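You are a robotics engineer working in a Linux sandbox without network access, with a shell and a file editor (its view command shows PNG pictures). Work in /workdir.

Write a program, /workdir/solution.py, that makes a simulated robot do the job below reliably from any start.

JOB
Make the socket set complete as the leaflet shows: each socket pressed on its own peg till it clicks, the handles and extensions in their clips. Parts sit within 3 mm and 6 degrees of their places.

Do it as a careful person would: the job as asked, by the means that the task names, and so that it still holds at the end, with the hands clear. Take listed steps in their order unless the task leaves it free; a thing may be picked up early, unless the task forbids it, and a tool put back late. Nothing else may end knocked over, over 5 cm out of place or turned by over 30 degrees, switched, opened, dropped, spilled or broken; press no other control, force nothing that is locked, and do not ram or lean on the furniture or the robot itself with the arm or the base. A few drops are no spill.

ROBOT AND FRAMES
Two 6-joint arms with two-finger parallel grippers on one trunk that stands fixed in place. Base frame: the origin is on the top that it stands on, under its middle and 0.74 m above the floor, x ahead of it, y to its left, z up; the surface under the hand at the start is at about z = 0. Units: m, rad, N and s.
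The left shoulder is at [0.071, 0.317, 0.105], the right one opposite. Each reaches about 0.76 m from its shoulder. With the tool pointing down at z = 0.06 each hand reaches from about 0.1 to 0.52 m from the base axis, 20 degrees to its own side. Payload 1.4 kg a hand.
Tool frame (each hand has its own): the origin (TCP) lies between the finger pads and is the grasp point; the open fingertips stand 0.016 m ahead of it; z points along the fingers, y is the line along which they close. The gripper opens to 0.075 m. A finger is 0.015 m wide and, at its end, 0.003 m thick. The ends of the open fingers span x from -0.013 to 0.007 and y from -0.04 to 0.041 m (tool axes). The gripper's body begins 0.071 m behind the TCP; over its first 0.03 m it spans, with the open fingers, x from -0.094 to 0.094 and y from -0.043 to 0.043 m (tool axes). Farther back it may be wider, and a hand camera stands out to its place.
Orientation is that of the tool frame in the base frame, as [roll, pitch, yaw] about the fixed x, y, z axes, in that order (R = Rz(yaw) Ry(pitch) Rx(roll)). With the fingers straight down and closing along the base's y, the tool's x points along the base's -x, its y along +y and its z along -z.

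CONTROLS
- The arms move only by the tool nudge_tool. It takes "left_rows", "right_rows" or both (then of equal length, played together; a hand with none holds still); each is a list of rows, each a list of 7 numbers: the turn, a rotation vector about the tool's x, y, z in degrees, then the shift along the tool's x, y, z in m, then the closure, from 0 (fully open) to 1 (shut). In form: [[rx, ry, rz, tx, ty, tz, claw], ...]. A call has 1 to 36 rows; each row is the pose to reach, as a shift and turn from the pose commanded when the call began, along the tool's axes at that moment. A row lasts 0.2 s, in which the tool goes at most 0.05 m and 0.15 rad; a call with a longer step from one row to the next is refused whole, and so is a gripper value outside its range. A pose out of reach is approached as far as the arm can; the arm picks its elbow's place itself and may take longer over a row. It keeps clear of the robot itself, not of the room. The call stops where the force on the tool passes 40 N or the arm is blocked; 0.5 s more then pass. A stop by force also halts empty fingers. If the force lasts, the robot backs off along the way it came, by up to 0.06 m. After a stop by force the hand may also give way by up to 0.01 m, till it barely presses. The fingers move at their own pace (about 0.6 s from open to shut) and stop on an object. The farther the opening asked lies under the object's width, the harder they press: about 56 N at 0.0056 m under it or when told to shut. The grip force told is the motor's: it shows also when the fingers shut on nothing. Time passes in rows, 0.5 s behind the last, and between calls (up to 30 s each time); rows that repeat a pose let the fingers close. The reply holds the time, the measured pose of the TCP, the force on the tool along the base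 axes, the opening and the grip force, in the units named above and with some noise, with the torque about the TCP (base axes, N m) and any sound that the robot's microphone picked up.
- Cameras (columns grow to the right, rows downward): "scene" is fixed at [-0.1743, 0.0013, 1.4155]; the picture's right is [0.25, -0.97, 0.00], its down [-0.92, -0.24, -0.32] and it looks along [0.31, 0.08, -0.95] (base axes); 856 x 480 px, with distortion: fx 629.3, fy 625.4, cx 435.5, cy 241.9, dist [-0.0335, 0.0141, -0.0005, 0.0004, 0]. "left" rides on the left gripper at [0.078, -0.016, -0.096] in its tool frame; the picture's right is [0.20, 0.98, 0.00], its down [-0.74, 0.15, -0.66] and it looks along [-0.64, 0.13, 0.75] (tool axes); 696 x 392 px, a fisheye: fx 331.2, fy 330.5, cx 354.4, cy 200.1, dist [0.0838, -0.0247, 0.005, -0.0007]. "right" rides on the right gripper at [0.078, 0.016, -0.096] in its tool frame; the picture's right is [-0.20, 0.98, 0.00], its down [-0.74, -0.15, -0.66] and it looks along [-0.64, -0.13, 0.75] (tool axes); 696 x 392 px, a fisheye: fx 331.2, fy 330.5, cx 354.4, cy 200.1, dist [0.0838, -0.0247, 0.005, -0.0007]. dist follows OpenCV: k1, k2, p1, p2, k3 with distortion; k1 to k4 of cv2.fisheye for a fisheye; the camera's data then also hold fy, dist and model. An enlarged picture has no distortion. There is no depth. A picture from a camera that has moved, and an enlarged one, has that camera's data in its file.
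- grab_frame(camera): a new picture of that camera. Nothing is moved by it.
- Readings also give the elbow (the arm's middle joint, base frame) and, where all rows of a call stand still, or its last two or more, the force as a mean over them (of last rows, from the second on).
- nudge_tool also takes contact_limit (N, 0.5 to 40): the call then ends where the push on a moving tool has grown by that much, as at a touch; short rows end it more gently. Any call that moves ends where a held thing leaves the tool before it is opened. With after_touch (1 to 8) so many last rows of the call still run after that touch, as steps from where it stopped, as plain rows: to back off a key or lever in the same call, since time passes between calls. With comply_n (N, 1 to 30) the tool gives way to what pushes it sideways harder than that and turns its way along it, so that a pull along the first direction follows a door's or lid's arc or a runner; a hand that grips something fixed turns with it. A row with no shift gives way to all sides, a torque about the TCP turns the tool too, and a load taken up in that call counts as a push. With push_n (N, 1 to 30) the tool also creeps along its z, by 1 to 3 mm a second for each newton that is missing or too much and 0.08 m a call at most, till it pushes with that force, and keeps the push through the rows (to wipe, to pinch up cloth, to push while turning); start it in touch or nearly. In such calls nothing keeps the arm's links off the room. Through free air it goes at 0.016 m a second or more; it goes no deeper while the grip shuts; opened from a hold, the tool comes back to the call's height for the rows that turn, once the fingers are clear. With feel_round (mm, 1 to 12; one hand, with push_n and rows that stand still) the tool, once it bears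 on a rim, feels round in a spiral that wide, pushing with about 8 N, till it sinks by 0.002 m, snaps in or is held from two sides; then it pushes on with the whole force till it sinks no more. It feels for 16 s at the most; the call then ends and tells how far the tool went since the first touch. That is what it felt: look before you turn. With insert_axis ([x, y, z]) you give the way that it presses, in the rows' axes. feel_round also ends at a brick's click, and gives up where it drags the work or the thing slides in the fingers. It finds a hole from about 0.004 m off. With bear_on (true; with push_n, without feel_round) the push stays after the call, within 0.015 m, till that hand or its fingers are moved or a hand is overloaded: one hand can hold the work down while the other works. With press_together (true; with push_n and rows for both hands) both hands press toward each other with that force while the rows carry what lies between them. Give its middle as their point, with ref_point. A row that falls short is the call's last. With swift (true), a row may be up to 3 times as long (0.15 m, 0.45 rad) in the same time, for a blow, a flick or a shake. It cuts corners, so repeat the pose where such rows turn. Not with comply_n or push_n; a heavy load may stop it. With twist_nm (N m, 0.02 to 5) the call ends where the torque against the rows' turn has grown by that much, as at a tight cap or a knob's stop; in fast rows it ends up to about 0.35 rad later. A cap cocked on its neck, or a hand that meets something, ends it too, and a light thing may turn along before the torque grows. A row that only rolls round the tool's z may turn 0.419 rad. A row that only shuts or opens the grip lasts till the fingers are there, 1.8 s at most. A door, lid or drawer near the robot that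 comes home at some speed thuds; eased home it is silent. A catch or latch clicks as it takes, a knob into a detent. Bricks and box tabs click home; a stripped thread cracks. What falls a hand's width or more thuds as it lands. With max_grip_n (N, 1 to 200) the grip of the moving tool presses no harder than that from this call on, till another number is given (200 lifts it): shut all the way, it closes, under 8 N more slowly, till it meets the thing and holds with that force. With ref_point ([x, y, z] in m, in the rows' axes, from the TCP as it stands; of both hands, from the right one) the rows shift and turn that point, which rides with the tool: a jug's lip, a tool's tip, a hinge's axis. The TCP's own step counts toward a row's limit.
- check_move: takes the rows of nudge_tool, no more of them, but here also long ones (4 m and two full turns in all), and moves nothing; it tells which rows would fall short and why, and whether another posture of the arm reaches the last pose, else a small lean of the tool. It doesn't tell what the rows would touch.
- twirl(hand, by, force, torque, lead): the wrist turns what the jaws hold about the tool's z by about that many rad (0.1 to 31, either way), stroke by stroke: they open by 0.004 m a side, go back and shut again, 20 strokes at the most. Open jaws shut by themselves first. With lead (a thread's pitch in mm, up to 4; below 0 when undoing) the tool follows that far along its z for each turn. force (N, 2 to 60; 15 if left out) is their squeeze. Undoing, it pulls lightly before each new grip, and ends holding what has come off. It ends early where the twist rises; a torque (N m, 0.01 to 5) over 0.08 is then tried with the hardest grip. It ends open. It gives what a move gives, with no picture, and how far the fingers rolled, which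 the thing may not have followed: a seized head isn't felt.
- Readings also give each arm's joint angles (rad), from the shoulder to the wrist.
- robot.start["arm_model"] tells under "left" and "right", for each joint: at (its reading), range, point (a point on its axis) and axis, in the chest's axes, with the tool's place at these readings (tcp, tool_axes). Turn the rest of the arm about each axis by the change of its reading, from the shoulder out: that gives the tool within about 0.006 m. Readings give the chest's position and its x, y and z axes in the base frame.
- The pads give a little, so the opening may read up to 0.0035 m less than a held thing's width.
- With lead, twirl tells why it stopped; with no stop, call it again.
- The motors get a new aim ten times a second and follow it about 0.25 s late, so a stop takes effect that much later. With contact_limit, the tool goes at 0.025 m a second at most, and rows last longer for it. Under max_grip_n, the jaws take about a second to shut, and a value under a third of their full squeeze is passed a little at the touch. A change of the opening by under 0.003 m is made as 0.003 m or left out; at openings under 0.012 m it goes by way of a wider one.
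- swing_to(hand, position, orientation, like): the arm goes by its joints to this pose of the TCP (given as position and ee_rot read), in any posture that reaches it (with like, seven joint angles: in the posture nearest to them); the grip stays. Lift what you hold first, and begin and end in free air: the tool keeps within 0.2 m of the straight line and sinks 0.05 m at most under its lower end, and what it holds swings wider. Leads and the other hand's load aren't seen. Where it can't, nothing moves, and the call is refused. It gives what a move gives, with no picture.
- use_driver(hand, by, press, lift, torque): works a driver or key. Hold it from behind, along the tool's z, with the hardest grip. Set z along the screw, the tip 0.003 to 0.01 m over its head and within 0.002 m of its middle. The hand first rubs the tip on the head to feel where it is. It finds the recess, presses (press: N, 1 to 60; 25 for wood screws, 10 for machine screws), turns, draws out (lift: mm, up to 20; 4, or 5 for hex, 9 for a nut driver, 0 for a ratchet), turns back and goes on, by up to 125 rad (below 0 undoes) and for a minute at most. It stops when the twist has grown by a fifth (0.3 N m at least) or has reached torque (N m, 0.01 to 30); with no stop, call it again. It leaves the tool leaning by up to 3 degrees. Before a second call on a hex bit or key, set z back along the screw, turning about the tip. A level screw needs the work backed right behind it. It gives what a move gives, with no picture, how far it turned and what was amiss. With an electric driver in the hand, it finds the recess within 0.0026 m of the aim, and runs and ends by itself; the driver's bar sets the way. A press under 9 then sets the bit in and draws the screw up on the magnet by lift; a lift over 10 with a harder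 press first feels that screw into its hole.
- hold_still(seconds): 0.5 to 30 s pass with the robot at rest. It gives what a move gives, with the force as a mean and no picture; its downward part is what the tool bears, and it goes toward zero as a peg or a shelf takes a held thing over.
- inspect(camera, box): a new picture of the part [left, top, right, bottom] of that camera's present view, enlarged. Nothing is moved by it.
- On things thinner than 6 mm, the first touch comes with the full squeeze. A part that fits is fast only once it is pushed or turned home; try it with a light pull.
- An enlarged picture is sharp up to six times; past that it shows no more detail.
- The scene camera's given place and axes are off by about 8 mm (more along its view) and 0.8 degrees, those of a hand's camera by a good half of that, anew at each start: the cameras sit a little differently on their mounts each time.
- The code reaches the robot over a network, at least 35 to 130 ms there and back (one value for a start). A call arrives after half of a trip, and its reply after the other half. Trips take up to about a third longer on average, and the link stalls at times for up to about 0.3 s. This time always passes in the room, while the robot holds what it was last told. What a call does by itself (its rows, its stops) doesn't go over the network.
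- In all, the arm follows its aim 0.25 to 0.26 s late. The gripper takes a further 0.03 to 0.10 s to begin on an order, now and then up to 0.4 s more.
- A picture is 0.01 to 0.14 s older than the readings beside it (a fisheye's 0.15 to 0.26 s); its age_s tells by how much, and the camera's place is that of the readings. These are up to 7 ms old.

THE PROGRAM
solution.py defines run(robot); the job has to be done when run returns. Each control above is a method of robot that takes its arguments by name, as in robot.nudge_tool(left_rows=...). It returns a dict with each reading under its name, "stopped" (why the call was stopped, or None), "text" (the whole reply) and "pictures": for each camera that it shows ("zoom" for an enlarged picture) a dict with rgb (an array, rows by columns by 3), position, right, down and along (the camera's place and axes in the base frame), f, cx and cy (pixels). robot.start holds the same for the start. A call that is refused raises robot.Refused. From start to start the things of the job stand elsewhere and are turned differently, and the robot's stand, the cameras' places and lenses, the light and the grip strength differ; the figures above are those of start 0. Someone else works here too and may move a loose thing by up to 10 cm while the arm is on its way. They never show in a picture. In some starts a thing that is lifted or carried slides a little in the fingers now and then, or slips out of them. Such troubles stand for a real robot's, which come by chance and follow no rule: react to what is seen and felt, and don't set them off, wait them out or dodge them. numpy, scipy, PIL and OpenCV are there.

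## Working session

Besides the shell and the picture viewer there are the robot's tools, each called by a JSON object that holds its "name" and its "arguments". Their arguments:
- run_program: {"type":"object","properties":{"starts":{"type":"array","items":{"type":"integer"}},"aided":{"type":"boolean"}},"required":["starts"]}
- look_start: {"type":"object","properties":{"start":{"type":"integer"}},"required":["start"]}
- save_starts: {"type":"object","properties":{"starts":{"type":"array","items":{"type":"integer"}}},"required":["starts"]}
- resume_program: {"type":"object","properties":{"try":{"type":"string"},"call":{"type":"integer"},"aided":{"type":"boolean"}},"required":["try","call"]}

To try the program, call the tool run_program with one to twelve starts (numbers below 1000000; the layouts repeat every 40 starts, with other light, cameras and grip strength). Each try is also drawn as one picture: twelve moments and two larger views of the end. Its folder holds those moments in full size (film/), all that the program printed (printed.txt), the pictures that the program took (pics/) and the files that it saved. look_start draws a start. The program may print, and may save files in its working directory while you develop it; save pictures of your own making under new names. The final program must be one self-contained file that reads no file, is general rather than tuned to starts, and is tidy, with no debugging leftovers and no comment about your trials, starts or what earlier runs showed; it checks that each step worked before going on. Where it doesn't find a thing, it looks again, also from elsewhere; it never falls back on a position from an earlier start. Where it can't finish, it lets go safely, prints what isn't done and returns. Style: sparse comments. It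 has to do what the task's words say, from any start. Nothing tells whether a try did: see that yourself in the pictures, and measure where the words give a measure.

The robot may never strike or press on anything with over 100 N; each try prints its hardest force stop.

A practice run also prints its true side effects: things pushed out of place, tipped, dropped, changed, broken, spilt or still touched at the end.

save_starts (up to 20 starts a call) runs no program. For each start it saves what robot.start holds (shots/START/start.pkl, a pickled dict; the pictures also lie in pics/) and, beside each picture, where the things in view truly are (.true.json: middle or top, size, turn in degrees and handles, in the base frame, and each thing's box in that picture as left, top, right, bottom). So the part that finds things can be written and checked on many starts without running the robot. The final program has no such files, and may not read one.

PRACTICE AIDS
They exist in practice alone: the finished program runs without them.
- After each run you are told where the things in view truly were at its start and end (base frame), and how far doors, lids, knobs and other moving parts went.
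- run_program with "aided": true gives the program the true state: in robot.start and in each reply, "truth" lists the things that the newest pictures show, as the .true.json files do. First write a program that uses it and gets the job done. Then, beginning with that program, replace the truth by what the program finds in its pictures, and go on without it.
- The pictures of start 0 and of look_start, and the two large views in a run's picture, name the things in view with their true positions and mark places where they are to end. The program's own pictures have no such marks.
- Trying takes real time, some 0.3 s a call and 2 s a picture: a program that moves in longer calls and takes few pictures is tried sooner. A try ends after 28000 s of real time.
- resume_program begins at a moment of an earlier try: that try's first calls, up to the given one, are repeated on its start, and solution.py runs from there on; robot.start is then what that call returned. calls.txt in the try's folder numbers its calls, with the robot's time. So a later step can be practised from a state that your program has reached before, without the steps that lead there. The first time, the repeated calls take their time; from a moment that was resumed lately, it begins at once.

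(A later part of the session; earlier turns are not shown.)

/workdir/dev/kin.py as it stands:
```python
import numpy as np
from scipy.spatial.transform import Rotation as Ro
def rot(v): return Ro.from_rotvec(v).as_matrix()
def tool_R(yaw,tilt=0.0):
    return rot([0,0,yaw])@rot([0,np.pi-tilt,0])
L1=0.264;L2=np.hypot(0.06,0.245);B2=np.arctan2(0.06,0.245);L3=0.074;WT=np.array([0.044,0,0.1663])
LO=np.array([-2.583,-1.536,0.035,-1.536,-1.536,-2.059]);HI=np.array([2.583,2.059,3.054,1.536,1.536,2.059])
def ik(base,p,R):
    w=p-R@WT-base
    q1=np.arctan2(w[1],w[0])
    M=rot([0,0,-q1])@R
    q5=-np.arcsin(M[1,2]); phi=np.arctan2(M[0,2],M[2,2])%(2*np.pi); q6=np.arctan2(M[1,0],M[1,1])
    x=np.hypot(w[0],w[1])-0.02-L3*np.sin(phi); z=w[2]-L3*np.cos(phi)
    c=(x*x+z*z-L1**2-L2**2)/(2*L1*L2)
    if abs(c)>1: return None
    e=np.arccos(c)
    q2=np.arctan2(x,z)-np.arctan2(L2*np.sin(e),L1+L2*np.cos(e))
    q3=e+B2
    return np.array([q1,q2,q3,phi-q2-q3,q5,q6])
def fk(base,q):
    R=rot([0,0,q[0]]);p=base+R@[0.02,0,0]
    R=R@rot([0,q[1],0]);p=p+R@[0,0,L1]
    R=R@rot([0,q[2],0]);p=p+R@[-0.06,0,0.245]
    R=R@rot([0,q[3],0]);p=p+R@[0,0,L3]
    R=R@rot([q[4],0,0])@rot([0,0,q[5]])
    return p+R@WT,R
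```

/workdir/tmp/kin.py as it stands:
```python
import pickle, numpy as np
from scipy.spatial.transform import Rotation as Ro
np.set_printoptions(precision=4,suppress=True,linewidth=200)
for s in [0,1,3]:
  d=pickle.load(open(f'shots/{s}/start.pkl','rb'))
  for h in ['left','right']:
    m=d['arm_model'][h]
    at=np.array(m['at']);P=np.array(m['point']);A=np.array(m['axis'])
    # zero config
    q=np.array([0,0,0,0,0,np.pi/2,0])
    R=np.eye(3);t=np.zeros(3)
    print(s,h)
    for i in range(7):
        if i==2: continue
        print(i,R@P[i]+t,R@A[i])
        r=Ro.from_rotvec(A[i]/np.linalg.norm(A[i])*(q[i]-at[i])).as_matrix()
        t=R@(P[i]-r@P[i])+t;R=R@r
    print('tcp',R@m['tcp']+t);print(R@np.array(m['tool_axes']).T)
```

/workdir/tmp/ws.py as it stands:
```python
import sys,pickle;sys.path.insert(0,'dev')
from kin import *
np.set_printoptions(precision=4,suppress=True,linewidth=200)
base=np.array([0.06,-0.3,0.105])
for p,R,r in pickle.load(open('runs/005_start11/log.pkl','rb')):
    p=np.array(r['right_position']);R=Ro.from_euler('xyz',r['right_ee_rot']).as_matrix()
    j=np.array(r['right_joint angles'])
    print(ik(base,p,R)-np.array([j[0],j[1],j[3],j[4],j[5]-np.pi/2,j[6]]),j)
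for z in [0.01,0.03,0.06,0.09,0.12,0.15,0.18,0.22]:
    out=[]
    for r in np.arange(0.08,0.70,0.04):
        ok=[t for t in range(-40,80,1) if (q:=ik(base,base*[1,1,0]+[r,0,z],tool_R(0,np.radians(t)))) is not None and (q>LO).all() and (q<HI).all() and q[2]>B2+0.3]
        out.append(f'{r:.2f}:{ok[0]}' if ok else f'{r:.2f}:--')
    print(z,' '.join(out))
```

View /workdir/runs/005_start11/film.png

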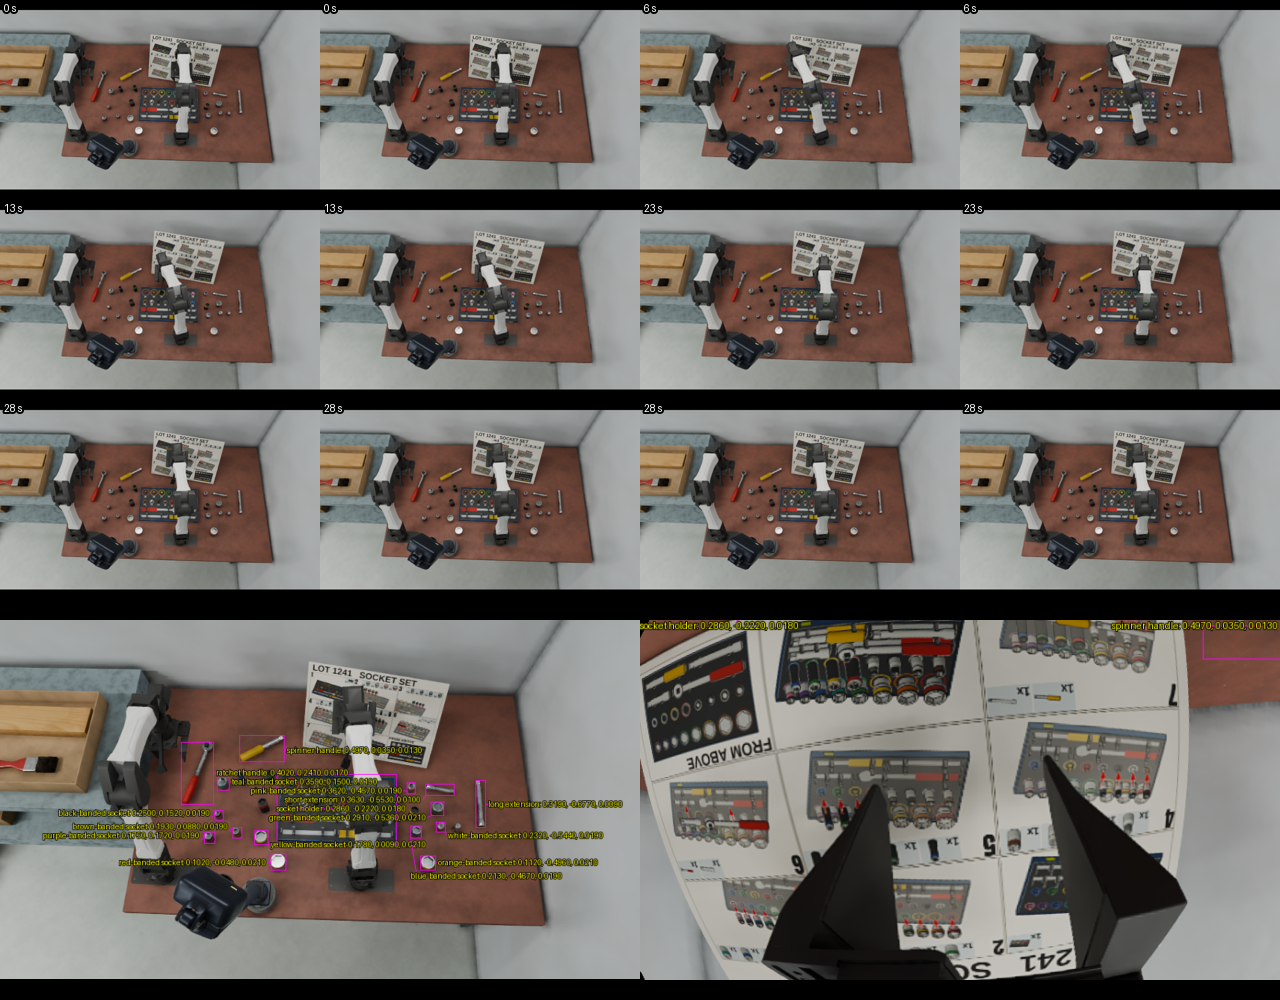

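```bash
cd /workdir; python3 - <<'E'
s=open('tmp/ws.py').read()
s=s.replace("for p,R,r in pickle.load(open('runs/005_start11/log.pkl','rb')):","for r in [pickle.load(open(f'shots/{k}/start.pkl','rb')) for k in (0,3,25)]:")
open('tmp/ws.py','w').write(s)
E
python3 tmp/ws.py; python3 -c "
import pickle
r=pickle.load(open('runs/005_start11/log.pkl','rb'))[-1][2]; print(r.keys(), r['text'], {k:v for k,v in r['pictures']['zoom'].items() if k!='rgb'}, r['pictures']['zoom']['rgb'].shape)"
```

```text
[-0.0004  0.0003  0.     -0.0009  0.0001 -0.0008] [0.01  0.44  0.    1.288 1.424 1.56  0.014]
[ 0.0004  0.0005 -0.0025  0.0014 -0.0006 -0.0009] [-1.028  0.037  0.     1.794  1.326  1.581 -1.018]
[-0.0007 -0.0011 -0.0006  0.0005 -0.0003  0.    ] [-1.026  0.035  0.     1.796  1.328  1.581 -1.016]
0.01 0.08:-40 0.12:-40 0.16:-40 0.20:-40 0.24:-40 0.28:-34 0.32:-27 0.36:-20 0.40:-13 0.44:-6 0.48:4 0.52:14 0.56:23 0.60:32 0.64:41 0.68:51
0.03 0.08:-40 0.12:-40 0.16:-40 0.20:-40 0.24:-37 0.28:-30 0.32:-24 0.36:-17 0.40:-11 0.44:-4 0.48:6 0.52:15 0.56:24 0.60:33 0.64:42 0.68:52
0.06 0.08:-40 0.12:-40 0.16:-40 0.20:-37 0.24:-31 0.28:-25 0.32:-19 0.36:-13 0.40:-7 0.44:0 0.48:9 0.52:18 0.56:27 0.60:35 0.64:44 0.68:54
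0.09 0.08:-40 0.12:-37 0.16:-32 0.20:-28 0.24:-23 0.28:-19 0.32:-14 0.36:-8 0.40:-3 0.44:3 0.48:12 0.52:21 0.56:29 0.60:38 0.64:47 0.68:56
0.12 0.08:-14 0.12:-20 0.16:-20 0.20:-18 0.24:-16 0.28:-12 0.32:-8 0.36:-3 0.40:2 0.44:8 0.48:16 0.52:24 0.56:33 0.60:41 0.64:50 0.68:59
0.15 0.08:8 0.12:-4 0.16:-8 0.20:-9 0.24:-7 0.28:-5 0.32:-2 0.36:2 0.40:7 0.44:12 0.48:20 0.52:28 0.56:36 0.60:44 0.64:53 0.68:62
0.18 0.08:23 0.12:10 0.16:3 0.20:1 0.24:1 0.28:2 0.32:4 0.36:8 0.40:12 0.44:17 0.48:24 0.52:32 0.56:40 0.60:48 0.64:56 0.68:65
0.22 0.08:35 0.12:24 0.16:16 0.20:12 0.24:11 0.28:11 0.32:13 0.36:15 0.40:19 0.44:23 0.48:31 0.52:38 0.56:46 0.60:53 0.64:61 0.68:70
dict_keys(['stopped', 'text', '3.21 times; it has an f, cx and cy of its own', 'truth', 'pictures']) 3.21 times; it has an f, cx and cy of its own {'position': array([ 0.3753, -0.247 ,  0.1764]), 'right': array([0.1714, 0.9753, 0.1389]), 'down': array([ 0.2106, -0.1741,  0.9619]), 'along': array([ 0.9624, -0.1356, -0.2352]), 'f': 1064.1, 'cx': 364.0, 'cy': 610.5, 'age_s': 0.223} (696, 696, 3)
```

```bash
cd /workdir; cat > dev/base.py <<'E'
import numpy as np, cv2, pickle, time, os
from scipy.spatial.transform import Rotation as Ro
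np.set_printoptions(precision=4,suppress=True,linewidth=200)
def rvec(R): return Ro.from_matrix(R).as_rotvec()
def okq(q): return q is not None and (q>LO+0.01).all() and (q<HI-0.01).all()
class Arm:
    def __init__(s,robot,hand):
        s.robot=robot;s.hand=hand;s.r=robot.start
        s.base=np.array([0.06,0.3 if hand=='left' else -0.3,0.105])
        s.p,s.R=s.meas();s.claw=0.0;s.dt=0;s.log=[]
    def meas(s):
        return np.array(s.r[s.hand+'_position']),Ro.from_euler('xyz',s.r[s.hand+'_ee_rot']).as_matrix()
    def q(s): return ik(s.base,*s.meas())
    def swing(s,p,R):
        s.r=s.robot.swing_to(hand=s.hand,position=list(map(float,p)),orientation=Ro.from_matrix(R).as_euler('xyz').tolist())
        s.p,s.R=np.array(p,float),R
        return s.r
    def rows(s,p,R,step=0.03,astep=0.12,hold=0,claw=None):
        d=s.R.T@(p-s.p);w=rvec(s.R.T@R)
        n=int(max(1,np.ceil(np.linalg.norm(d)/step),np.ceil(np.linalg.norm(w)/astep)))
        c=s.claw if claw is None else claw
        for k in range(1,n+1):
            q=ik(s.base,s.p+s.R@d*k/n,s.R@rot(w*k/n))
            if not okq(q): print('UNREACH',p,q);return None
        return [[*map(float,np.degrees(w)*min(1,k/n)),*map(float,d*min(1,k/n)),c] for k in range(1,n+1+hold)]
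    def go(s,p=None,R=None,step=0.03,astep=0.12,hold=0,claw=None,**kw):
        p=s.p if p is None else np.array(p,float);R=s.R if R is None else R
        rows=s.rows(p,R,step,astep,hold,claw)
        if rows is None: return None
        t=time.time()
        s.r=s.robot.nudge_tool(**{s.hand+'_rows':rows},**kw)
        s.dt=time.time()-t
        s.p,s.R=p,R
        if claw is not None:s.claw=claw
        s.log.append((s.p,s.R,s.r))
        extra=[l for l in s.r['text'].split('\n') if not l.startswith(('time','left','right','chest'))]
        if extra: print('   TEXT',extra)
        return s.r
    def goq(s,q,**kw):
        return s.go(*fk(s.base,q),**kw)
    def show(s,tag=''):
        p,R=s.meas()
        qc=ik(s.base,s.p,s.R)
        print(tag,'t',s.r['time'],'p',p,'err',((p-s.p)*1000).round(1),'dq',((s.q()-qc)*1000).round(1) if qc is not None else None,'F',s.r[s.hand+'_ft_force'],'w',s.r[s.hand+'_gripper_width'],s.r[s.hand+'_grasp_force'],'stop',s.r['stopped'])
E
cat > dev/exp2.py <<'E'
def run(robot):
    a=Arm(robot,'right')
    log=[]
    r=a.swing([0.33,-0.26,0.12],tool_R(0.1,0.1));print(r['text'])
    a.show()
    rng=np.random.default_rng(0)
    n=0
    while n<36:
        tgt=np.array([0.29,-0.22])+rng.uniform(-1,1,2)*[0.07,0.14]
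        rad=np.arctan2(*(tgt-a.base[:2])[::-1])
        yaw=rad+rng.uniform(-1,1)*1.2;tilt=rng.uniform(-0.1,0.35)
        p=np.array([*tgt,rng.uniform(0.075,0.15)]);R=tool_R(yaw,tilt)
        if not okq(ik(a.base,p,R)):continue
        if a.go(p,R,hold=1) is None: continue
        a.show();n+=1
        r=robot.grab_frame(camera='right')
        log.append((a.p,a.R,a.r,r))
    for b in ([152,0,544,392],[0,0,696,392],[0,0,392,392],[-50,-100,500,392],[300,100,365,165]):
      try:
        r=robot.inspect(camera='right',box=b);log.append((a.p,a.R,a.r,r));print(b,r['text'],r['pictures']['zoom']['rgb'].shape)
      except robot.Refused as e: print('ref',e)
    a.go([0.3,-0.25,0.1],tool_R(0.2,0.1));a.show()
    q=ik(a.base,a.p,a.R)
    for j in range(6):
        for d in [0.02,0.04,0.03,0.02,0.01,0,-0.01,-0.02,-0.03,-0.035,-0.04,-0.042,0]:
            qq=q.copy();qq[j]+=d
            a.goq(qq);print(j,d,((a.q()-q)*1000).round(1),a.r['right_ft_force'])
    pickle.dump((log,a.log),open('log.pkl','wb'))
E
cat dev/kin.py dev/base.py dev/exp2.py > solution.py
```

```text
(no output)
```

{"name": "run_program", "arguments": {"starts": [11], "aided": true}}

```text
start 11: the program ran to its end; ended at 165 s after 157 calls; force stops 0; side effects: none; picture: runs/006_start11/film.png
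truly, at the start (base frame, m): socket holder middle [0.286, -0.222, 0.018], turned -90.0 degrees; ratchet handle middle [0.402, 0.241, 0.017], turned -13.0 degrees; short extension middle [0.363, -0.553, 0.01], turned -100.0 degrees; long extension middle [0.319, -0.677, 0.009], turned -2.0 degrees; spinner handle middle [0.497, 0.035, 0.013], turned -58.0 degrees; red-banded socket middle [0.102, -0.048, 0.021], turned -121.0 degrees; orange-banded socket middle [0.112, -0.496, 0.021], turned 19.0 degrees; yellow-banded socket middle [0.178, 0.009, 0.021], turned 34.0 degrees; green-banded socket middle [0.291, -0.536, 0.021], turned 71.0 degrees; teal-banded socket middle [0.359, 0.15, 0.019], turned -123.0 degrees; blue-banded socket middle [0.213, -0.467, 0.019], turned -88.0 degrees; purple-banded socket middle [0.175, 0.172, 0.019], turned 4.0 degrees; pink-banded socket middle [0.362, -0.457, 0.019], turned 121.0 degrees; brown-banded socket middle [0.193, 0.088, 0.019], turned -26.0 degrees; white-banded socket middle [0.232, -0.544, 0.019], turned -53.0 degrees; black-banded socket middle [0.25, 0.152, 0.019], turned 126.0 degrees
truly, at the end (base frame, m): socket holder middle [0.286, -0.222, 0.018], turned -90.0 degrees; ratchet handle middle [0.402, 0.241, 0.017], turned -13.0 degrees; short extension middle [0.363, -0.553, 0.01], turned -100.0 degrees; long extension middle [0.319, -0.677, 0.009], turned -2.0 degrees; spinner handle middle [0.497, 0.035, 0.013], turned -58.0 degrees; red-banded socket middle [0.102, -0.048, 0.021], turned -121.0 degrees; orange-banded socket middle [0.112, -0.496, 0.021], turned 19.0 degrees; yellow-banded socket middle [0.178, 0.009, 0.021], turned 34.0 degrees; green-banded socket middle [0.291, -0.536, 0.021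], turned 71.0 degrees; teal-banded socket middle [0.359, 0.15, 0.019], turned -123.0 degrees; blue-banded socket middle [0.213, -0.467, 0.019], turned -88.0 degrees; purple-banded socket middle [0.175, 0.172, 0.019], turned 4.0 degrees; pink-banded socket middle [0.362, -0.457, 0.019], turned 121.0 degrees; brown-banded socket middle [0.193, 0.088, 0.019], turned -26.0 degrees; white-banded socket middle [0.232, -0.544, 0.019], turned -53.0 degrees; black-banded socket middle [0.25, 0.152, 0.019], turned 126.0 degrees
 [ -5.9  -6.5 -21.6   4.   -6.2  -5.4] [-5.5, -2.1, -2.6]
2 -0.042 [ -6.   -8.  -20.6   2.6  -6.   -4.6] [-4.4, -0.3, -2.2]
2 0 [-4.6 -7.1 -8.8  2.9 -6.1 -5.2] [0.5, 0.4, 2.6]
3 0.02 [-5.1 -8.1 -2.7  2.8 -5.2 -5.6] [0.6, -0.5, 1.9]
3 0.04 [-5.5 -8.7 -2.8 20.4 -6.2 -6. ] [1.0, -0.1, 1.7]
3 0.03 [-4.3 -6.6 -4.3 25.8 -4.1 -4.9] [-0.6, -1.0, 1.8]
3 0.02 [-4.  -6.1 -4.3 25.4 -4.1 -4.6] [-0.7, -1.3, 1.3]
3 0.01 [-4.5 -7.2 -3.2 21.4 -4.1 -5.1] [-1.0, -0.2, 1.2]
3 0 [-4.2 -7.6 -3.3 11.  -4.1 -4.8] [-0.7, -2.1, 1.5]
3 -0.01 [-3.9 -7.  -3.2 -1.8 -4.  -4.4] [-0.2, -0.6, 2.2]
3 -0.02 [-3.9 -5.8 -3.4 -5.8 -4.  -4.5] [-1.6, -1.6, 1.8]
3 -0.03 [ -4.3  -5.4  -3.7 -17.9  -4.1  -4.9] [-1.3, -1.4, 1.2]
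3 -0.035 [ -3.6  -5.9  -2.6 -23.4  -4.   -4.2] [0.2, 0.0, 1.6]
3 -0.04 [ -4.5  -6.7  -2.2 -29.2  -4.1  -5.1] [-1.0, 0.3, 1.6]
3 -0.042 [ -4.6  -6.3  -2.5 -29.2  -4.1  -5.2] [-2.3, -0.2, 0.3]
3 0 [ -5.1  -7.9  -0.7 -21.5  -4.2  -5.6] [-0.3, -0.5, 0.5]
4 0.02 [ -4.3  -5.1  -2.7 -11.2   7.1  -4.8] [0.3, -0.3, 1.6]
4 0.04 [-3.5 -5.  -3.3 -9.7 27.2 -4.1] [-1.0, -1.1, 0.5]
4 0.03 [ -2.9  -5.9  -2.4 -10.6  31.3  -3.5] [-0.6, -0.6, 1.4]
4 0.02 [ -2.9  -6.5  -1.9 -10.6  29.3  -3.5] [0.5, -0.8, 1.3]
4 0.01 [-3.3 -5.  -2.8 -7.1 19.2 -3.9] [-2.1, -0.9, -0.2]
4 0 [-2.9 -5.1 -2.7 -7.1 17.  -5.4] [-0.5, -1.1, 0.5]
4 -0.01 [-2.9 -4.8 -2.3 -7.8  6.  -5.5] [-1.9, -1.4, 0.9]
4 -0.02 [-3.1 -5.1 -2.1 -7.8 -4.2 -5.6] [-0.4, -1.2, 0.7]
4 -0.03 [ -2.8  -4.9  -1.9  -8.3 -14.1  -5.4] [0.1, -0.4, 0.9]
4 -0.035 [ -4.   -5.1  -1.6  -8.4 -23.   -4.5] [1.1, -0.3, 1.5]
4 -0.04 [ -2.9  -4.6  -2.   -8.4 -25.1  -5.4] [0.1, -0.4, 1.7]
4 -0.042 [ -2.9  -4.5  -1.6  -8.8 -25.1  -5.4] [0.0, -0.4, 1.3]
4 0 [ -2.9  -5.3  -1.8  -7.9 -13.9  -3.5] [0.6, -0.4, 1.3]
5 0.02 [ -3.4  -5.7  -1.1  -8.3 -10.4   1. ] [-0.1, 0.0, 1.7]
5 0.04 [-3.3 -4.1 -1.7 -7.5 -9.8 23.9] [-1.0, -0.5, -1.0]
5 0.03 [-2.5 -3.9 -1.9 -7.4 -5.2 29.7] [0.9, -1.0, 1.2]
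5 0.02 [-3.9 -3.6 -1.8 -7.8 -3.3 28.3] [-1.6, -0.5, -0.9]
5 0.01 [-3.3 -3.8 -1.6 -7.8 -4.8 24. ] [-0.1, 0.1, 0.2]
5 0 [-4.3 -4.7 -0.8 -8.6 -5.9 14. ] [-1.1, -0.1, 0.1]
5 -0.01 [-3.9 -4.4 -1.  -7.6 -5.5  0.5] [-2.0, 0.0, 1.0]
5 -0.02 [-2.4 -4.6 -0.9 -7.5 -4.5 -8.9] [0.9, 0.4, 0.1]
5 -0.03 [ -2.7  -4.7  -0.4  -7.9  -5.1 -14.2] [-1.7, -0.5, 0.1]
5 -0.035 [ -2.8  -4.7  -0.4  -7.9  -3.8 -20.2] [0.9, 0.0, 0.7]
5 -0.04 [ -2.1  -5.   -0.   -7.9  -4.4 -25.6] [1.0, 0.3, 1.8]
5 -0.042 [ -2.4  -5.1   0.4  -8.3  -4.6 -26.8] [1.6, -0.7, 2.0]
5 0 [ -1.9  -6.4   2.1  -9.6  -3.2 -14.4] [-1.5, -1.5, -0.1]
```

```bash
cd /workdir; grep -v -E '^(left|chest|right)' runs/006_start11/printed.txt | cut -c1-170 | head -95; ls runs/006_start11/pics | grep zoom.png
```

```text
time: 1.1
 t 1.1 p [ 0.325  -0.2612  0.1229] err [-5.  -1.2  2.9] dq [ -6.9  12.5 -21.7  43.9 -10.7  -9.3] F [2.9, 0.0, 2.8] w 0.075 0.0 stop None
 t 3.8 p [ 0.314  -0.285   0.1334] err [ 4.8 -0.5 -2.6] dq [ 11.2  20.3 -14.3  -8.4  14.2 -15.3] F [5.7, 0.6, 2.8] w 0.075 0.1 stop None
 t 8.1 p [ 0.342  -0.1953  0.1452] err [-5.8 -5.2  0.1] dq [ -9.7 -16.   18.9   8.4   1.5  16.3] F [-4.6, -2.5, -2.6] w 0.075 0.2 stop None
 t 10.1 p [ 0.3362 -0.3563  0.1318] err [2.  2.9 2.1] dq [  2.7 -16.2   4.8 -14.3 -12.9   5.9] F [-1.9, 1.5, 0.5] w 0.075 0.0 stop None
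 t 12.7 p [ 0.2423 -0.1258  0.1064] err [-2.3 -7.5 -0.3] dq [ -9.5  -8.9  13.8  13.8   2.9 -17.2] F [-3.3, -5.0, -2.5] w 0.075 0.1 stop None
 t 14.9 p [ 0.2283 -0.3265  0.1231] err [ 4.3 -1.3  1.9] dq [  4.8   2.2  -8.5 -11.1  12.3  12.2] F [3.8, 1.6, 2.4] w 0.075 0.1 stop None
 t 18.8 p [ 0.2749 -0.0856  0.1224] err [ 1.2 -4.8 -1.4] dq [-11.  -14.7  22.2 -14.7   6.3  13.6] F [-3.7, -4.2, -4.3] w 0.075 0.1 stop None
 t 24.0 p [ 0.3202 -0.2474  0.1141] err [ 3.8  3.7 -0.3] dq [  7.5  13.7 -11.3  -8.1  -8.7 -15.8] F [2.2, 1.2, 0.2] w 0.075 0.0 stop None
 t 28.2 p [ 0.27   -0.2259  0.1029] err [ 6.6 -1.9  1.1] dq [-10.2  11.9 -12.  -12.8  12.1  17.2] F [5.4, -0.4, 0.8] w 0.075 0.0 stop None
 t 30.8 p [ 0.2972 -0.2666  0.1035] err [-2.8  3.3 -0.9] dq [ 11.7 -17.7  19.8 -11.5  -8.4 -12.6] F [-6.0, 1.2, -2.5] w 0.075 0.0 stop None
 t 32.2 p [ 0.3438 -0.2929  0.136 ] err [-0.8  3.5 -1.4] dq [  5.2 -18.7  25.2 -23.7 -10.5   7.7] F [-7.5, 1.0, -3.8] w 0.075 0.1 stop None
 t 34.3 p [ 0.3297 -0.293   0.0978] err [-0.5 -0.  -2.4] dq [ -7.1  21.8 -13.2  12.6  -7.9  20.9] F [6.7, 0.3, 2.3] w 0.075 0.1 stop None
 t 35.9 p [ 0.2431 -0.238   0.0787] err [ 2.1 -4.1 -0.2] dq [-15.2  15.6  -9.3   9.6   6.5 -16.5] F [5.0, 0.5, 1.5] w 0.075 0.0 stop None
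 t 40.3 p [ 0.2736 -0.3013  0.0898] err [-3.   3.1 -7.6] dq [  8.8  15.4  19.  -11.7  -8.9 -19.3] F [-0.7, 1.5, -3.0] w 0.075 0.1 stop None
 t 45.0 p [ 0.311  -0.3073  0.0811] err [-3.1 -3.2 -1.8] dq [ -8.9 -10.7  18.4  -9.1   5.1   7.4] F [-5.0, -1.4, -2.3] w 0.075 0.1 stop None
 t 47.2 p [ 0.3023 -0.1078  0.1104] err [-5.8 -7.4 -2.1] dq [-12.7 -18.5  25.1   9.9 -18.2 -27.6] F [-4.6, -5.2, -3.5] w 0.075 0.0 stop None
 t 50.0 p [ 0.284  -0.1838  0.1093] err [ 4.5  2.5 -0.2] dq [  7.5   8.1  -5.7 -18.8  10.4  21.8] F [4.3, 3.3, 1.6] w 0.075 0.1 stop None
 t 53.0 p [ 0.3177 -0.2204  0.1034] err [-8.4  0.3 -2.7] dq [  5.7 -15.1  24.1   6.8 -12.8 -21.6] F [-5.5, -0.5, -2.4] w 0.075 0.1 stop None
 t 55.9 p [ 0.3206 -0.1625  0.1289] err [-2.2 -1.6 -0.8] dq [-10.  -16.9  19.9 -13.7 -14.9  15.9] F [-5.7, -5.3, -3.6] w 0.075 0.2 stop None
 t 60.3 p [ 0.3488 -0.0921  0.1491] err [-1.  -3.1  0.5] dq [-12.6 -17.9  21.6 -15.1 -17.8 -26.2] F [-5.0, -5.4, -4.3] w 0.075 0.1 stop None
 t 63.9 p [ 0.3512 -0.3184  0.1357] err [-2.8 -0.1 -1. ] dq [  4.7 -10.6  14.7  -7.7  12.1  23. ] F [-5.8, 2.8, -3.6] w 0.075 0.0 stop None
 t 65.3 p [ 0.2875 -0.2949  0.0958] err [0.3 0.  0.8] dq [ -4.   18.6 -18.7  20.9  -9.5 -20.5] F [4.5, -2.2, 2.0] w 0.075 0.0 stop None
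 t 67.3 p [ 0.2934 -0.2358  0.1269] err [-2.1  0.2 -3. ] dq [ -7.3 -13.7  21.7 -18.7 -15.6   9.2] F [-5.3, -3.2, -3.9] w 0.075 0.0 stop None
 t 70.0 p [ 0.3039 -0.3524  0.1302] err [-2.1 -0.3 -1.6] dq [  4.9 -16.3  24.1 -15.5   7.3 -14.4] F [-5.8, 0.9, -4.2] w 0.075 0.1 stop None
 t 72.6 p [ 0.2845 -0.1046  0.0787] err [-7.3 -4.7 -1.3] dq [ -3.1 -15.2  21.2   8.8 -15.2 -19.5] F [-4.0, -4.2, -2.2] w 0.075 0.0 stop None
 t 76.4 p [ 0.2744 -0.2374  0.0953] err [6.2 2.1 0.9] dq [  4.8  17.7 -17.3 -11.6  10.2  21.7] F [3.8, 3.0, 1.2] w 0.075 0.1 stop None
 t 79.5 p [ 0.2514 -0.1137  0.0954] err [-2.4 -2.4 -1.2] dq [ -3.5 -17.2  24.5 -14.1  -7.4 -16.9] F [-3.4, -5.0, -2.8] w 0.075 0.1 stop None
 t 82.1 p [ 0.3016 -0.2029  0.0951] err [-0.5  2.  -1.5] dq [ 13.1  21.7 -14.   10.7  14.2  27.5] F [5.0, 4.0, 1.2] w 0.075 0.1 stop None
 t 83.5 p [ 0.2784 -0.1316  0.1022] err [ 0.6 -0.7 -0.5] dq [  0.4  18.  -16.6  18.5   2.3 -14.8] F [4.6, 2.8, 1.9] w 0.075 0.2 stop None
 t 85.1 p [ 0.293  -0.1906  0.1035] err [-4.4  3.1 -2. ] dq [  7.1 -13.4  19.6 -14.2 -14.7  19.3] F [-6.3, -2.0, -3.1] w 0.075 0.1 stop None
 t 87.2 p [ 0.3437 -0.3476  0.1373] err [-3.7  0.3  0.1] dq [  6.8 -24.2  27.5 -13.4  11.8  -0.1] F [-6.7, 1.7, -4.5] w 0.075 0.1 stop None
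 t 90.4 p [ 0.2253 -0.2579  0.097 ] err [ 3.9 -0.1  1.5] dq [-17.4   3.   -6.7 -12.8 -17.  -31.2] F [3.3, -1.7, 2.5] w 0.075 0.0 stop None
 t 92.6 p [ 0.3136 -0.0991  0.0798] err [-4.8 -3.4  0.3] dq [ -8.4 -15.5  16.1   8.6 -16.1  14.1] F [-4.8, -5.9, -2.8] w 0.075 0.0 stop None
 t 94.6 p [ 0.2796 -0.2382  0.1357] err [6.3 1.5 2.5] dq [  3.3   7.6 -11.9 -14.9  11.7  20. ] F [3.2, 2.9, 2.5] w 0.075 0.1 stop None
 t 96.6 p [ 0.269  -0.2848  0.1177] err [ 5.8 -0.4  4.4] dq [  5.3  -2.6 -13.5 -13.   13.4  18.6] F [1.0, 3.1, 2.8] w 0.075 0.0 stop None
 t 98.9 p [ 0.2677 -0.0845  0.1404] err [-0.5 -3.1 -0.6] dq [-10.8 -25.4  33.1 -24.6 -14.2 -25.3] F [-4.7, -5.1, -3.8] w 0.075 0.0 stop None
 t 101.9 p [ 0.336  -0.1723  0.1293] err [ 2.3  0.7 -1.8] dq [  6.3  18.7 -13.6   2.   15.   21.3] F [4.7, 2.6, 1.2] w 0.075 0.0 stop None
[152, 0, 544, 392] 1.42 times; it has an f, cx and cy of its own (696, 696, 3)
[0, 0, 696, 392] 0.49 times; it has an f, cx and cy of its own (696, 696, 3)
[0, 0, 392, 392] 0.49 times; it has an f, cx and cy of its own (696, 696, 3)
ref -50 is not a number from 0 to 696
[300, 100, 365, 165] 7.84 times; it has an f, cx and cy of its own (696, 696, 3)
 t 105.3 p [ 0.3011 -0.2462  0.0997] err [ 1.1  3.8 -0.3] dq [ 10.1  19.7 -17.1  10.8 -15.9 -37.3] F [4.9, 2.4, 1.9] w 0.075 0.0 stop None
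0 0.02 [ 15.4  15.7 -14.2   9.4  -7.2  -6.2] [3.0, 0.1, 1.9]
0 0.04 [ 35.8  16.  -13.6   8.6  -6.1  -4.7] [4.4, -0.4, 1.1]
0 0.03 [ 31.5  16.2 -14.6   9.4  -7.2  -6.1] [3.3, 1.1, 0.5]
0 0.02 [ 30.3  15.  -13.1   9.   -6.1  -5.3] [3.9, 1.4, 2.2]
0 0.01 [ 13.1  14.9 -13.3   9.4  -7.2  -6.4] [3.8, 2.5, 2.4]
0 0 [  9.4  15.1 -13.6   9.4  -6.1  -5.2] [2.7, 2.1, 2.1]
0 -0.01 [ -5.9  16.8 -13.8  10.   -6.   -4.5] [4.4, 2.0, 3.2]
0 -0.02 [ -9.9  16.3 -14.2  10.8  -6.1  -5.5] [4.9, 1.9, 2.2]
0 -0.03 [-25.8  15.2 -11.4   9.3  -6.1  -5.3] [5.2, 2.2, 2.5]
0 -0.035 [-29.3  16.4 -13.4  10.   -6.2  -5.8] [4.9, 2.3, 2.6]
0 -0.04 [-37.   10.   -4.9   5.9  -6.2  -6.6] [5.6, 1.3, 2.2]
0 -0.042 [-37.1   9.2  -4.3   4.1  -5.1  -4.7] [4.8, 2.7, 2.2]
0 0 [-12.    9.5  -3.8   3.3  -6.1  -5.6] [3.6, 0.5, 1.3]
1 0.02 [-6.6 10.9 -4.6  4.7 -6.1 -5.1] [0.3, -1.9, 1.5]
1 0.04 [-6.4 24.5 -4.4  4.9 -6.1 -5. ] [-1.1, -2.0, 2.7]
1 0.03 [-6.8 24.6 -3.7  4.1 -6.1 -5.4] [-2.3, -1.5, 0.7]
1 0.02 [-6.8 24.5 -4.   4.5 -6.1 -5.4] [2.4, -0.7, 0.9]
1 0.01 [-6.8 24.4 -4.7  5.3 -6.1 -5.4] [4.5, 0.7, 1.5]
1 0 [-6.7 19.  -4.3  4.3 -5.1 -5.3] [3.8, -0.3, 1.4]
1 -0.01 [-6.6  6.9 -3.8  3.9 -6.1 -5.1] [5.2, 0.4, 0.9]
1 -0.02 [-6.8 -2.1 -4.1  3.3 -6.1 -5.4] [4.0, 1.1, 0.3]
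1 -0.03 [ -5.6 -11.5  -5.6   6.1  -5.   -4.2] [4.2, 0.3, 1.5]
1 -0.035 [ -7.1 -18.7  -4.    3.6  -6.2  -5.7] [4.4, 0.8, 1.7]
1 -0.04 [ -7.4 -23.3  -3.    2.3  -6.3  -7. ] [3.2, 0.0, 0.4]
1 -0.042 [ -7.4 -23.7  -3.1   2.8  -6.3  -6.9] [3.1, -0.1, 0.1]
1 0 [ -6.5 -20.7  -3.8   3.4  -5.1  -5. ] [-0.3, -1.1, 2.3]
2 0.02 [ -6.  -16.2  13.4   3.8  -5.1  -4.6] [0.4, -0.9, 3.3]
2 0.04 [ -6.2 -14.7  26.8   3.9  -6.1  -4.8] [-0.3, -0.9, 2.7]
2 0.03 [ -6.2 -12.   28.3   4.7  -6.2  -6.8] [-1.1, -1.0, 0.9]
2 0.02 [ -4.7 -11.6  27.5   5.1  -4.1  -5.3] [-3.4, -1.8, -0.1]
2 0.01 [ -4.8 -11.1  28.2   3.9  -4.1  -5.3] [-5.0, -1.7, -2.8]
2 0 [-5.4 -9.3 16.4  4.  -6.2 -6. ] [-5.4, -2.0, -2.7]
2 -0.01 [-6.8 -8.3  6.6  3.7 -6.2 -6.3] [-4.7, -1.7, -3.7]
2 -0.02 [-5.8 -9.3 -1.5  2.8 -6.2 -6.4] [-5.1, -1.7, -2.5]
2 -0.03 [ -6.   -6.8 -11.1   4.8  -6.   -4.6] [-6.1, -1.2, -2.7]
2 -0.035 [ -4.9  -7.8 -13.1   3.9  -6.2  -5.5] [-4.4, -1.8, -4.0]
2 -0.04 [ -5.9  -6.5 -21.6   4.   -6.2  -5.4] [-5.5, -2.1, -2.6]
2 -0.042 [ -6.   -8.  -20.6   2.6  -6.   -4.6] [-4.4, -0.3, -2.2]
2 0 [-4.6 -7.1 -8.8  2.9 -6.1 -5.2] [0.5, 0.4, 2.6]
3 0.02 [-5.1 -8.1 -2.7  2.8 -5.2 -5.6] [0.6, -0.5, 1.9]
3 0.04 [-5.5 -8.7 -2.8 20.4 -6.2 -6. ] [1.0, -0.1, 1.7]
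3 0.03 [-4.3 -6.6 -4.3 25.8 -4.1 -4.9] [-0.6, -1.0, 1.8]
3 0.02 [-4.  -6.1 -4.3 25.4 -4.1 -4.6] [-0.7, -1.3, 1.3]
3 0.01 [-4.5 -7.2 -3.2 21.4 -4.1 -5.1] [-1.0, -0.2, 1.2]
3 0 [-4.2 -7.6 -3.3 11.  -4.1 -4.8] [-0.7, -2.1, 1.5]
3 -0.01 [-3.9 -7.  -3.2 -1.8 -4.  -4.4] [-0.2, -0.6, 2.2]
3 -0.02 [-3.9 -5.8 -3.4 -5.8 -4.  -4.5] [-1.6, -1.6, 1.8]
3 -0.03 [ -4.3  -5.4  -3.7 -17.9  -4.1  -4.9] [-1.3, -1.4, 1.2]
3 -0.035 [ -3.6  -5.9  -2.6 -23.4  -4.   -4.2] [0.2, 0.0, 1.6]
3 -0.04 [ -4.5  -6.7  -2.2 -29.2  -4.1  -5.1] [-1.0, 0.3, 1.6]
3 -0.042 [ -4.6  -6.3  -2.5 -29.2  -4.1  -5.2] [-2.3, -0.2, 0.3]
089_zoom.png
090_zoom.png
091_zoom.png
092_zoom.png
```

```bash
cd /workdir; cat > dev/cam.py <<'E'
import numpy as np, cv2, json
def load(path):
    c=json.load(open(path+'.json')); c['rgb']=cv2.imread(path+'.png')[:,:,::-1].copy(); return c
def camR(c): 
    R=np.array([c['right'],c['down'],c['along']]).T
    u,s,v=np.linalg.svd(R); return u@v
def projc(c,X):
    X=np.asarray(X,float);x,y,z=X[...,0],X[...,1],X[...,2]
    m=c.get('model');f=c['f'];fy=c.get('fy',f)
    if m=='fisheye':
        r=np.hypot(x,y)+1e-12;t=np.arctan2(r,z);k=c['dist'];t2=t*t
        s=t*(1+t2*(k[0]+t2*(k[1]+t2*(k[2]+t2*k[3]))))/r
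        a,b=x*s,y*s
    else:
        a,b=x/z,y/z
        if m=='radial':
            k1,k2,p1,p2,k3=c['dist'];r2=a*a+b*b;g=1+r2*(k1+r2*(k2+r2*k3))
            a,b=a*g+2*p1*a*b+p2*(r2+2*a*a),b*g+p1*(r2+2*b*b)+2*p2*a*b
    return np.stack([f*a+c['cx'],fy*b+c['cy']],-1)
def proj(c,P): return projc(c,(np.asarray(P)-c['position'])@camR(c))
def rectify(c,o,ux,uy,w,h,res):
    gx,gy=np.meshgrid((np.arange(int(w/res))+0.5)*res-w/2,h/2-(np.arange(int(h/res))+0.5)*res)
    P=np.asarray(o)+gx[...,None]*np.asarray(ux)+gy[...,None]*np.asarray(uy)
    m=proj(c,P).astype(np.float32)
    return cv2.remap(c['rgb'],m[...,0],m[...,1],cv2.INTER_LINEAR)
E
cat > tmp/rect.py <<'E'
import sys;sys.path.insert(0,'dev')
from cam import *
c=load('runs/004_start7/pics/006_zoom')
a=np.radians(-88);ux=[np.cos(a),np.sin(a),0];uy=[-np.sin(a),np.cos(a),0]
im=rectify(c,[0.313,-0.025,0.01],ux,uy,0.44,0.30,0.00025)
cv2.imwrite('tmp/a.png',im[:,:,::-1])
E
python3 tmp/rect.py
```

```text
(no output)
```

View /workdir/tmp/a.png

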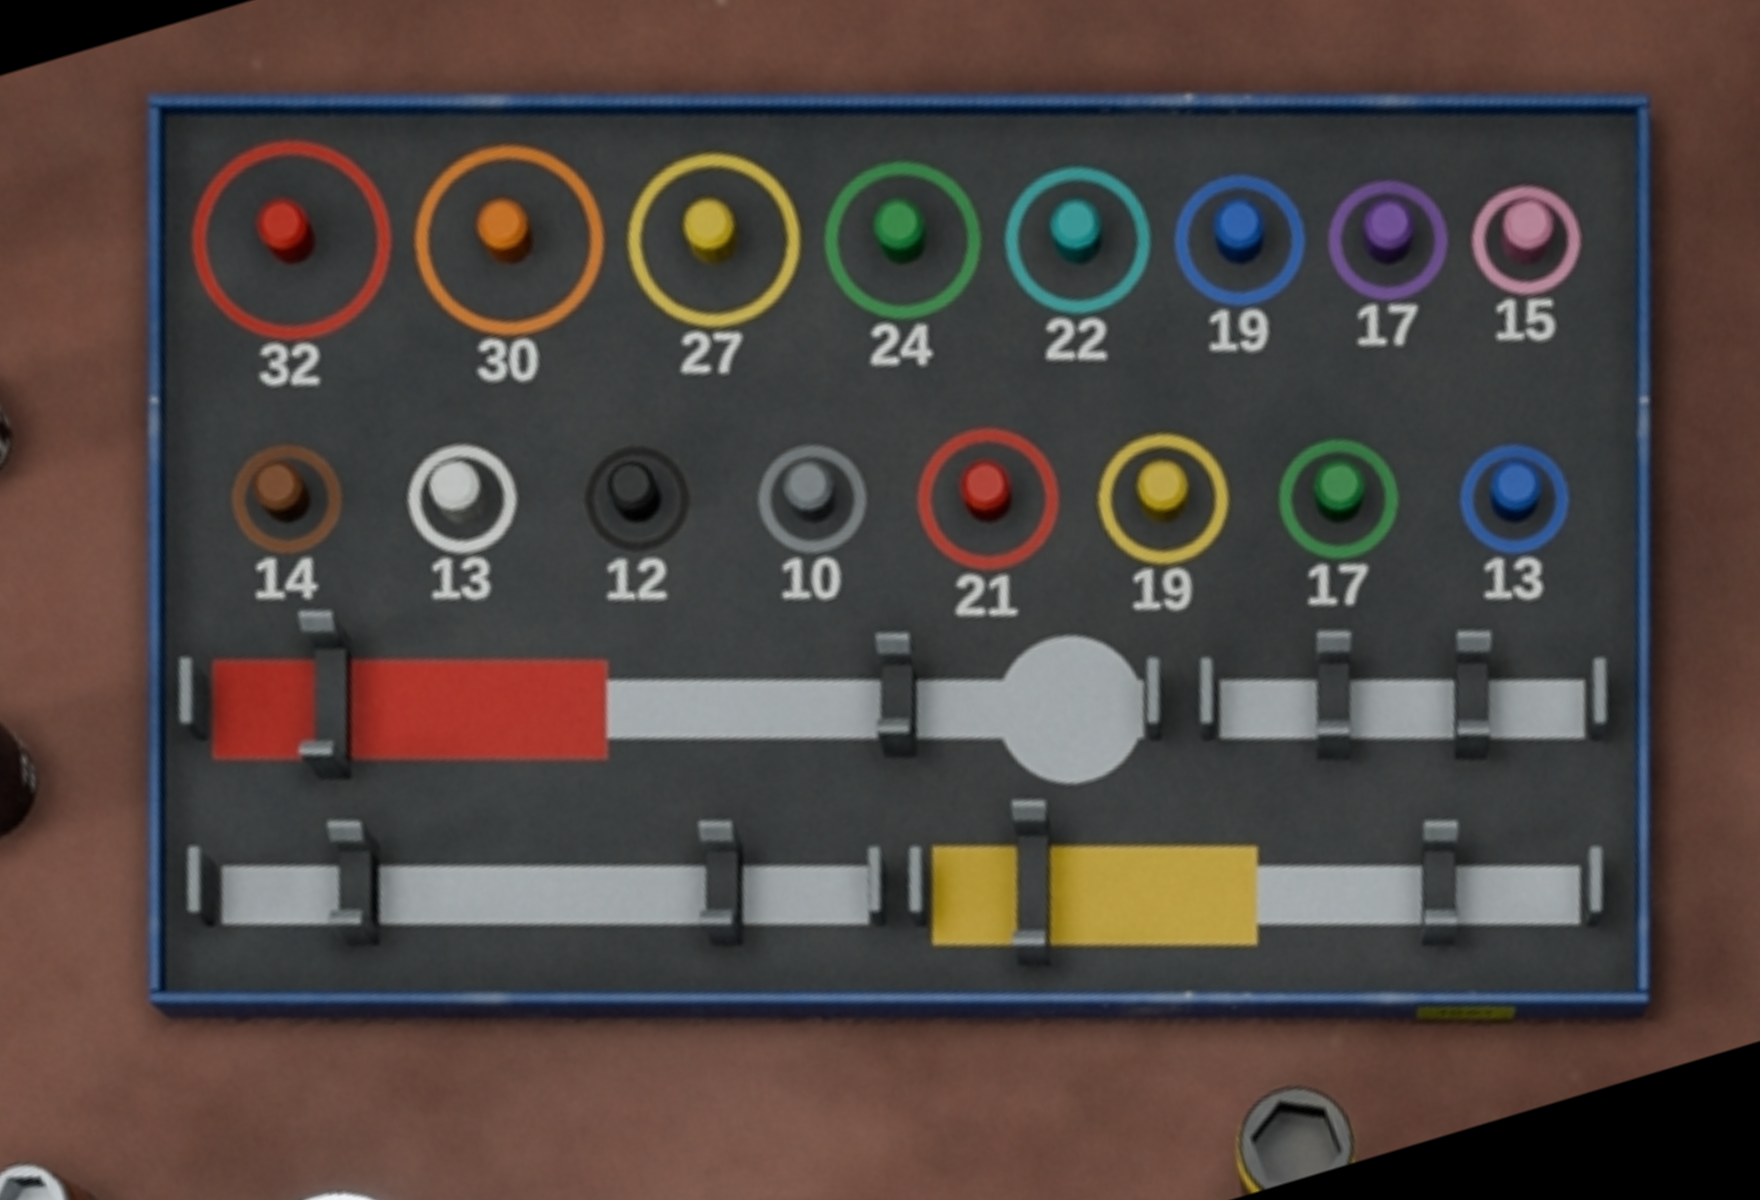

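View /workdir/runs/006_start11/pics/089_zoom.png

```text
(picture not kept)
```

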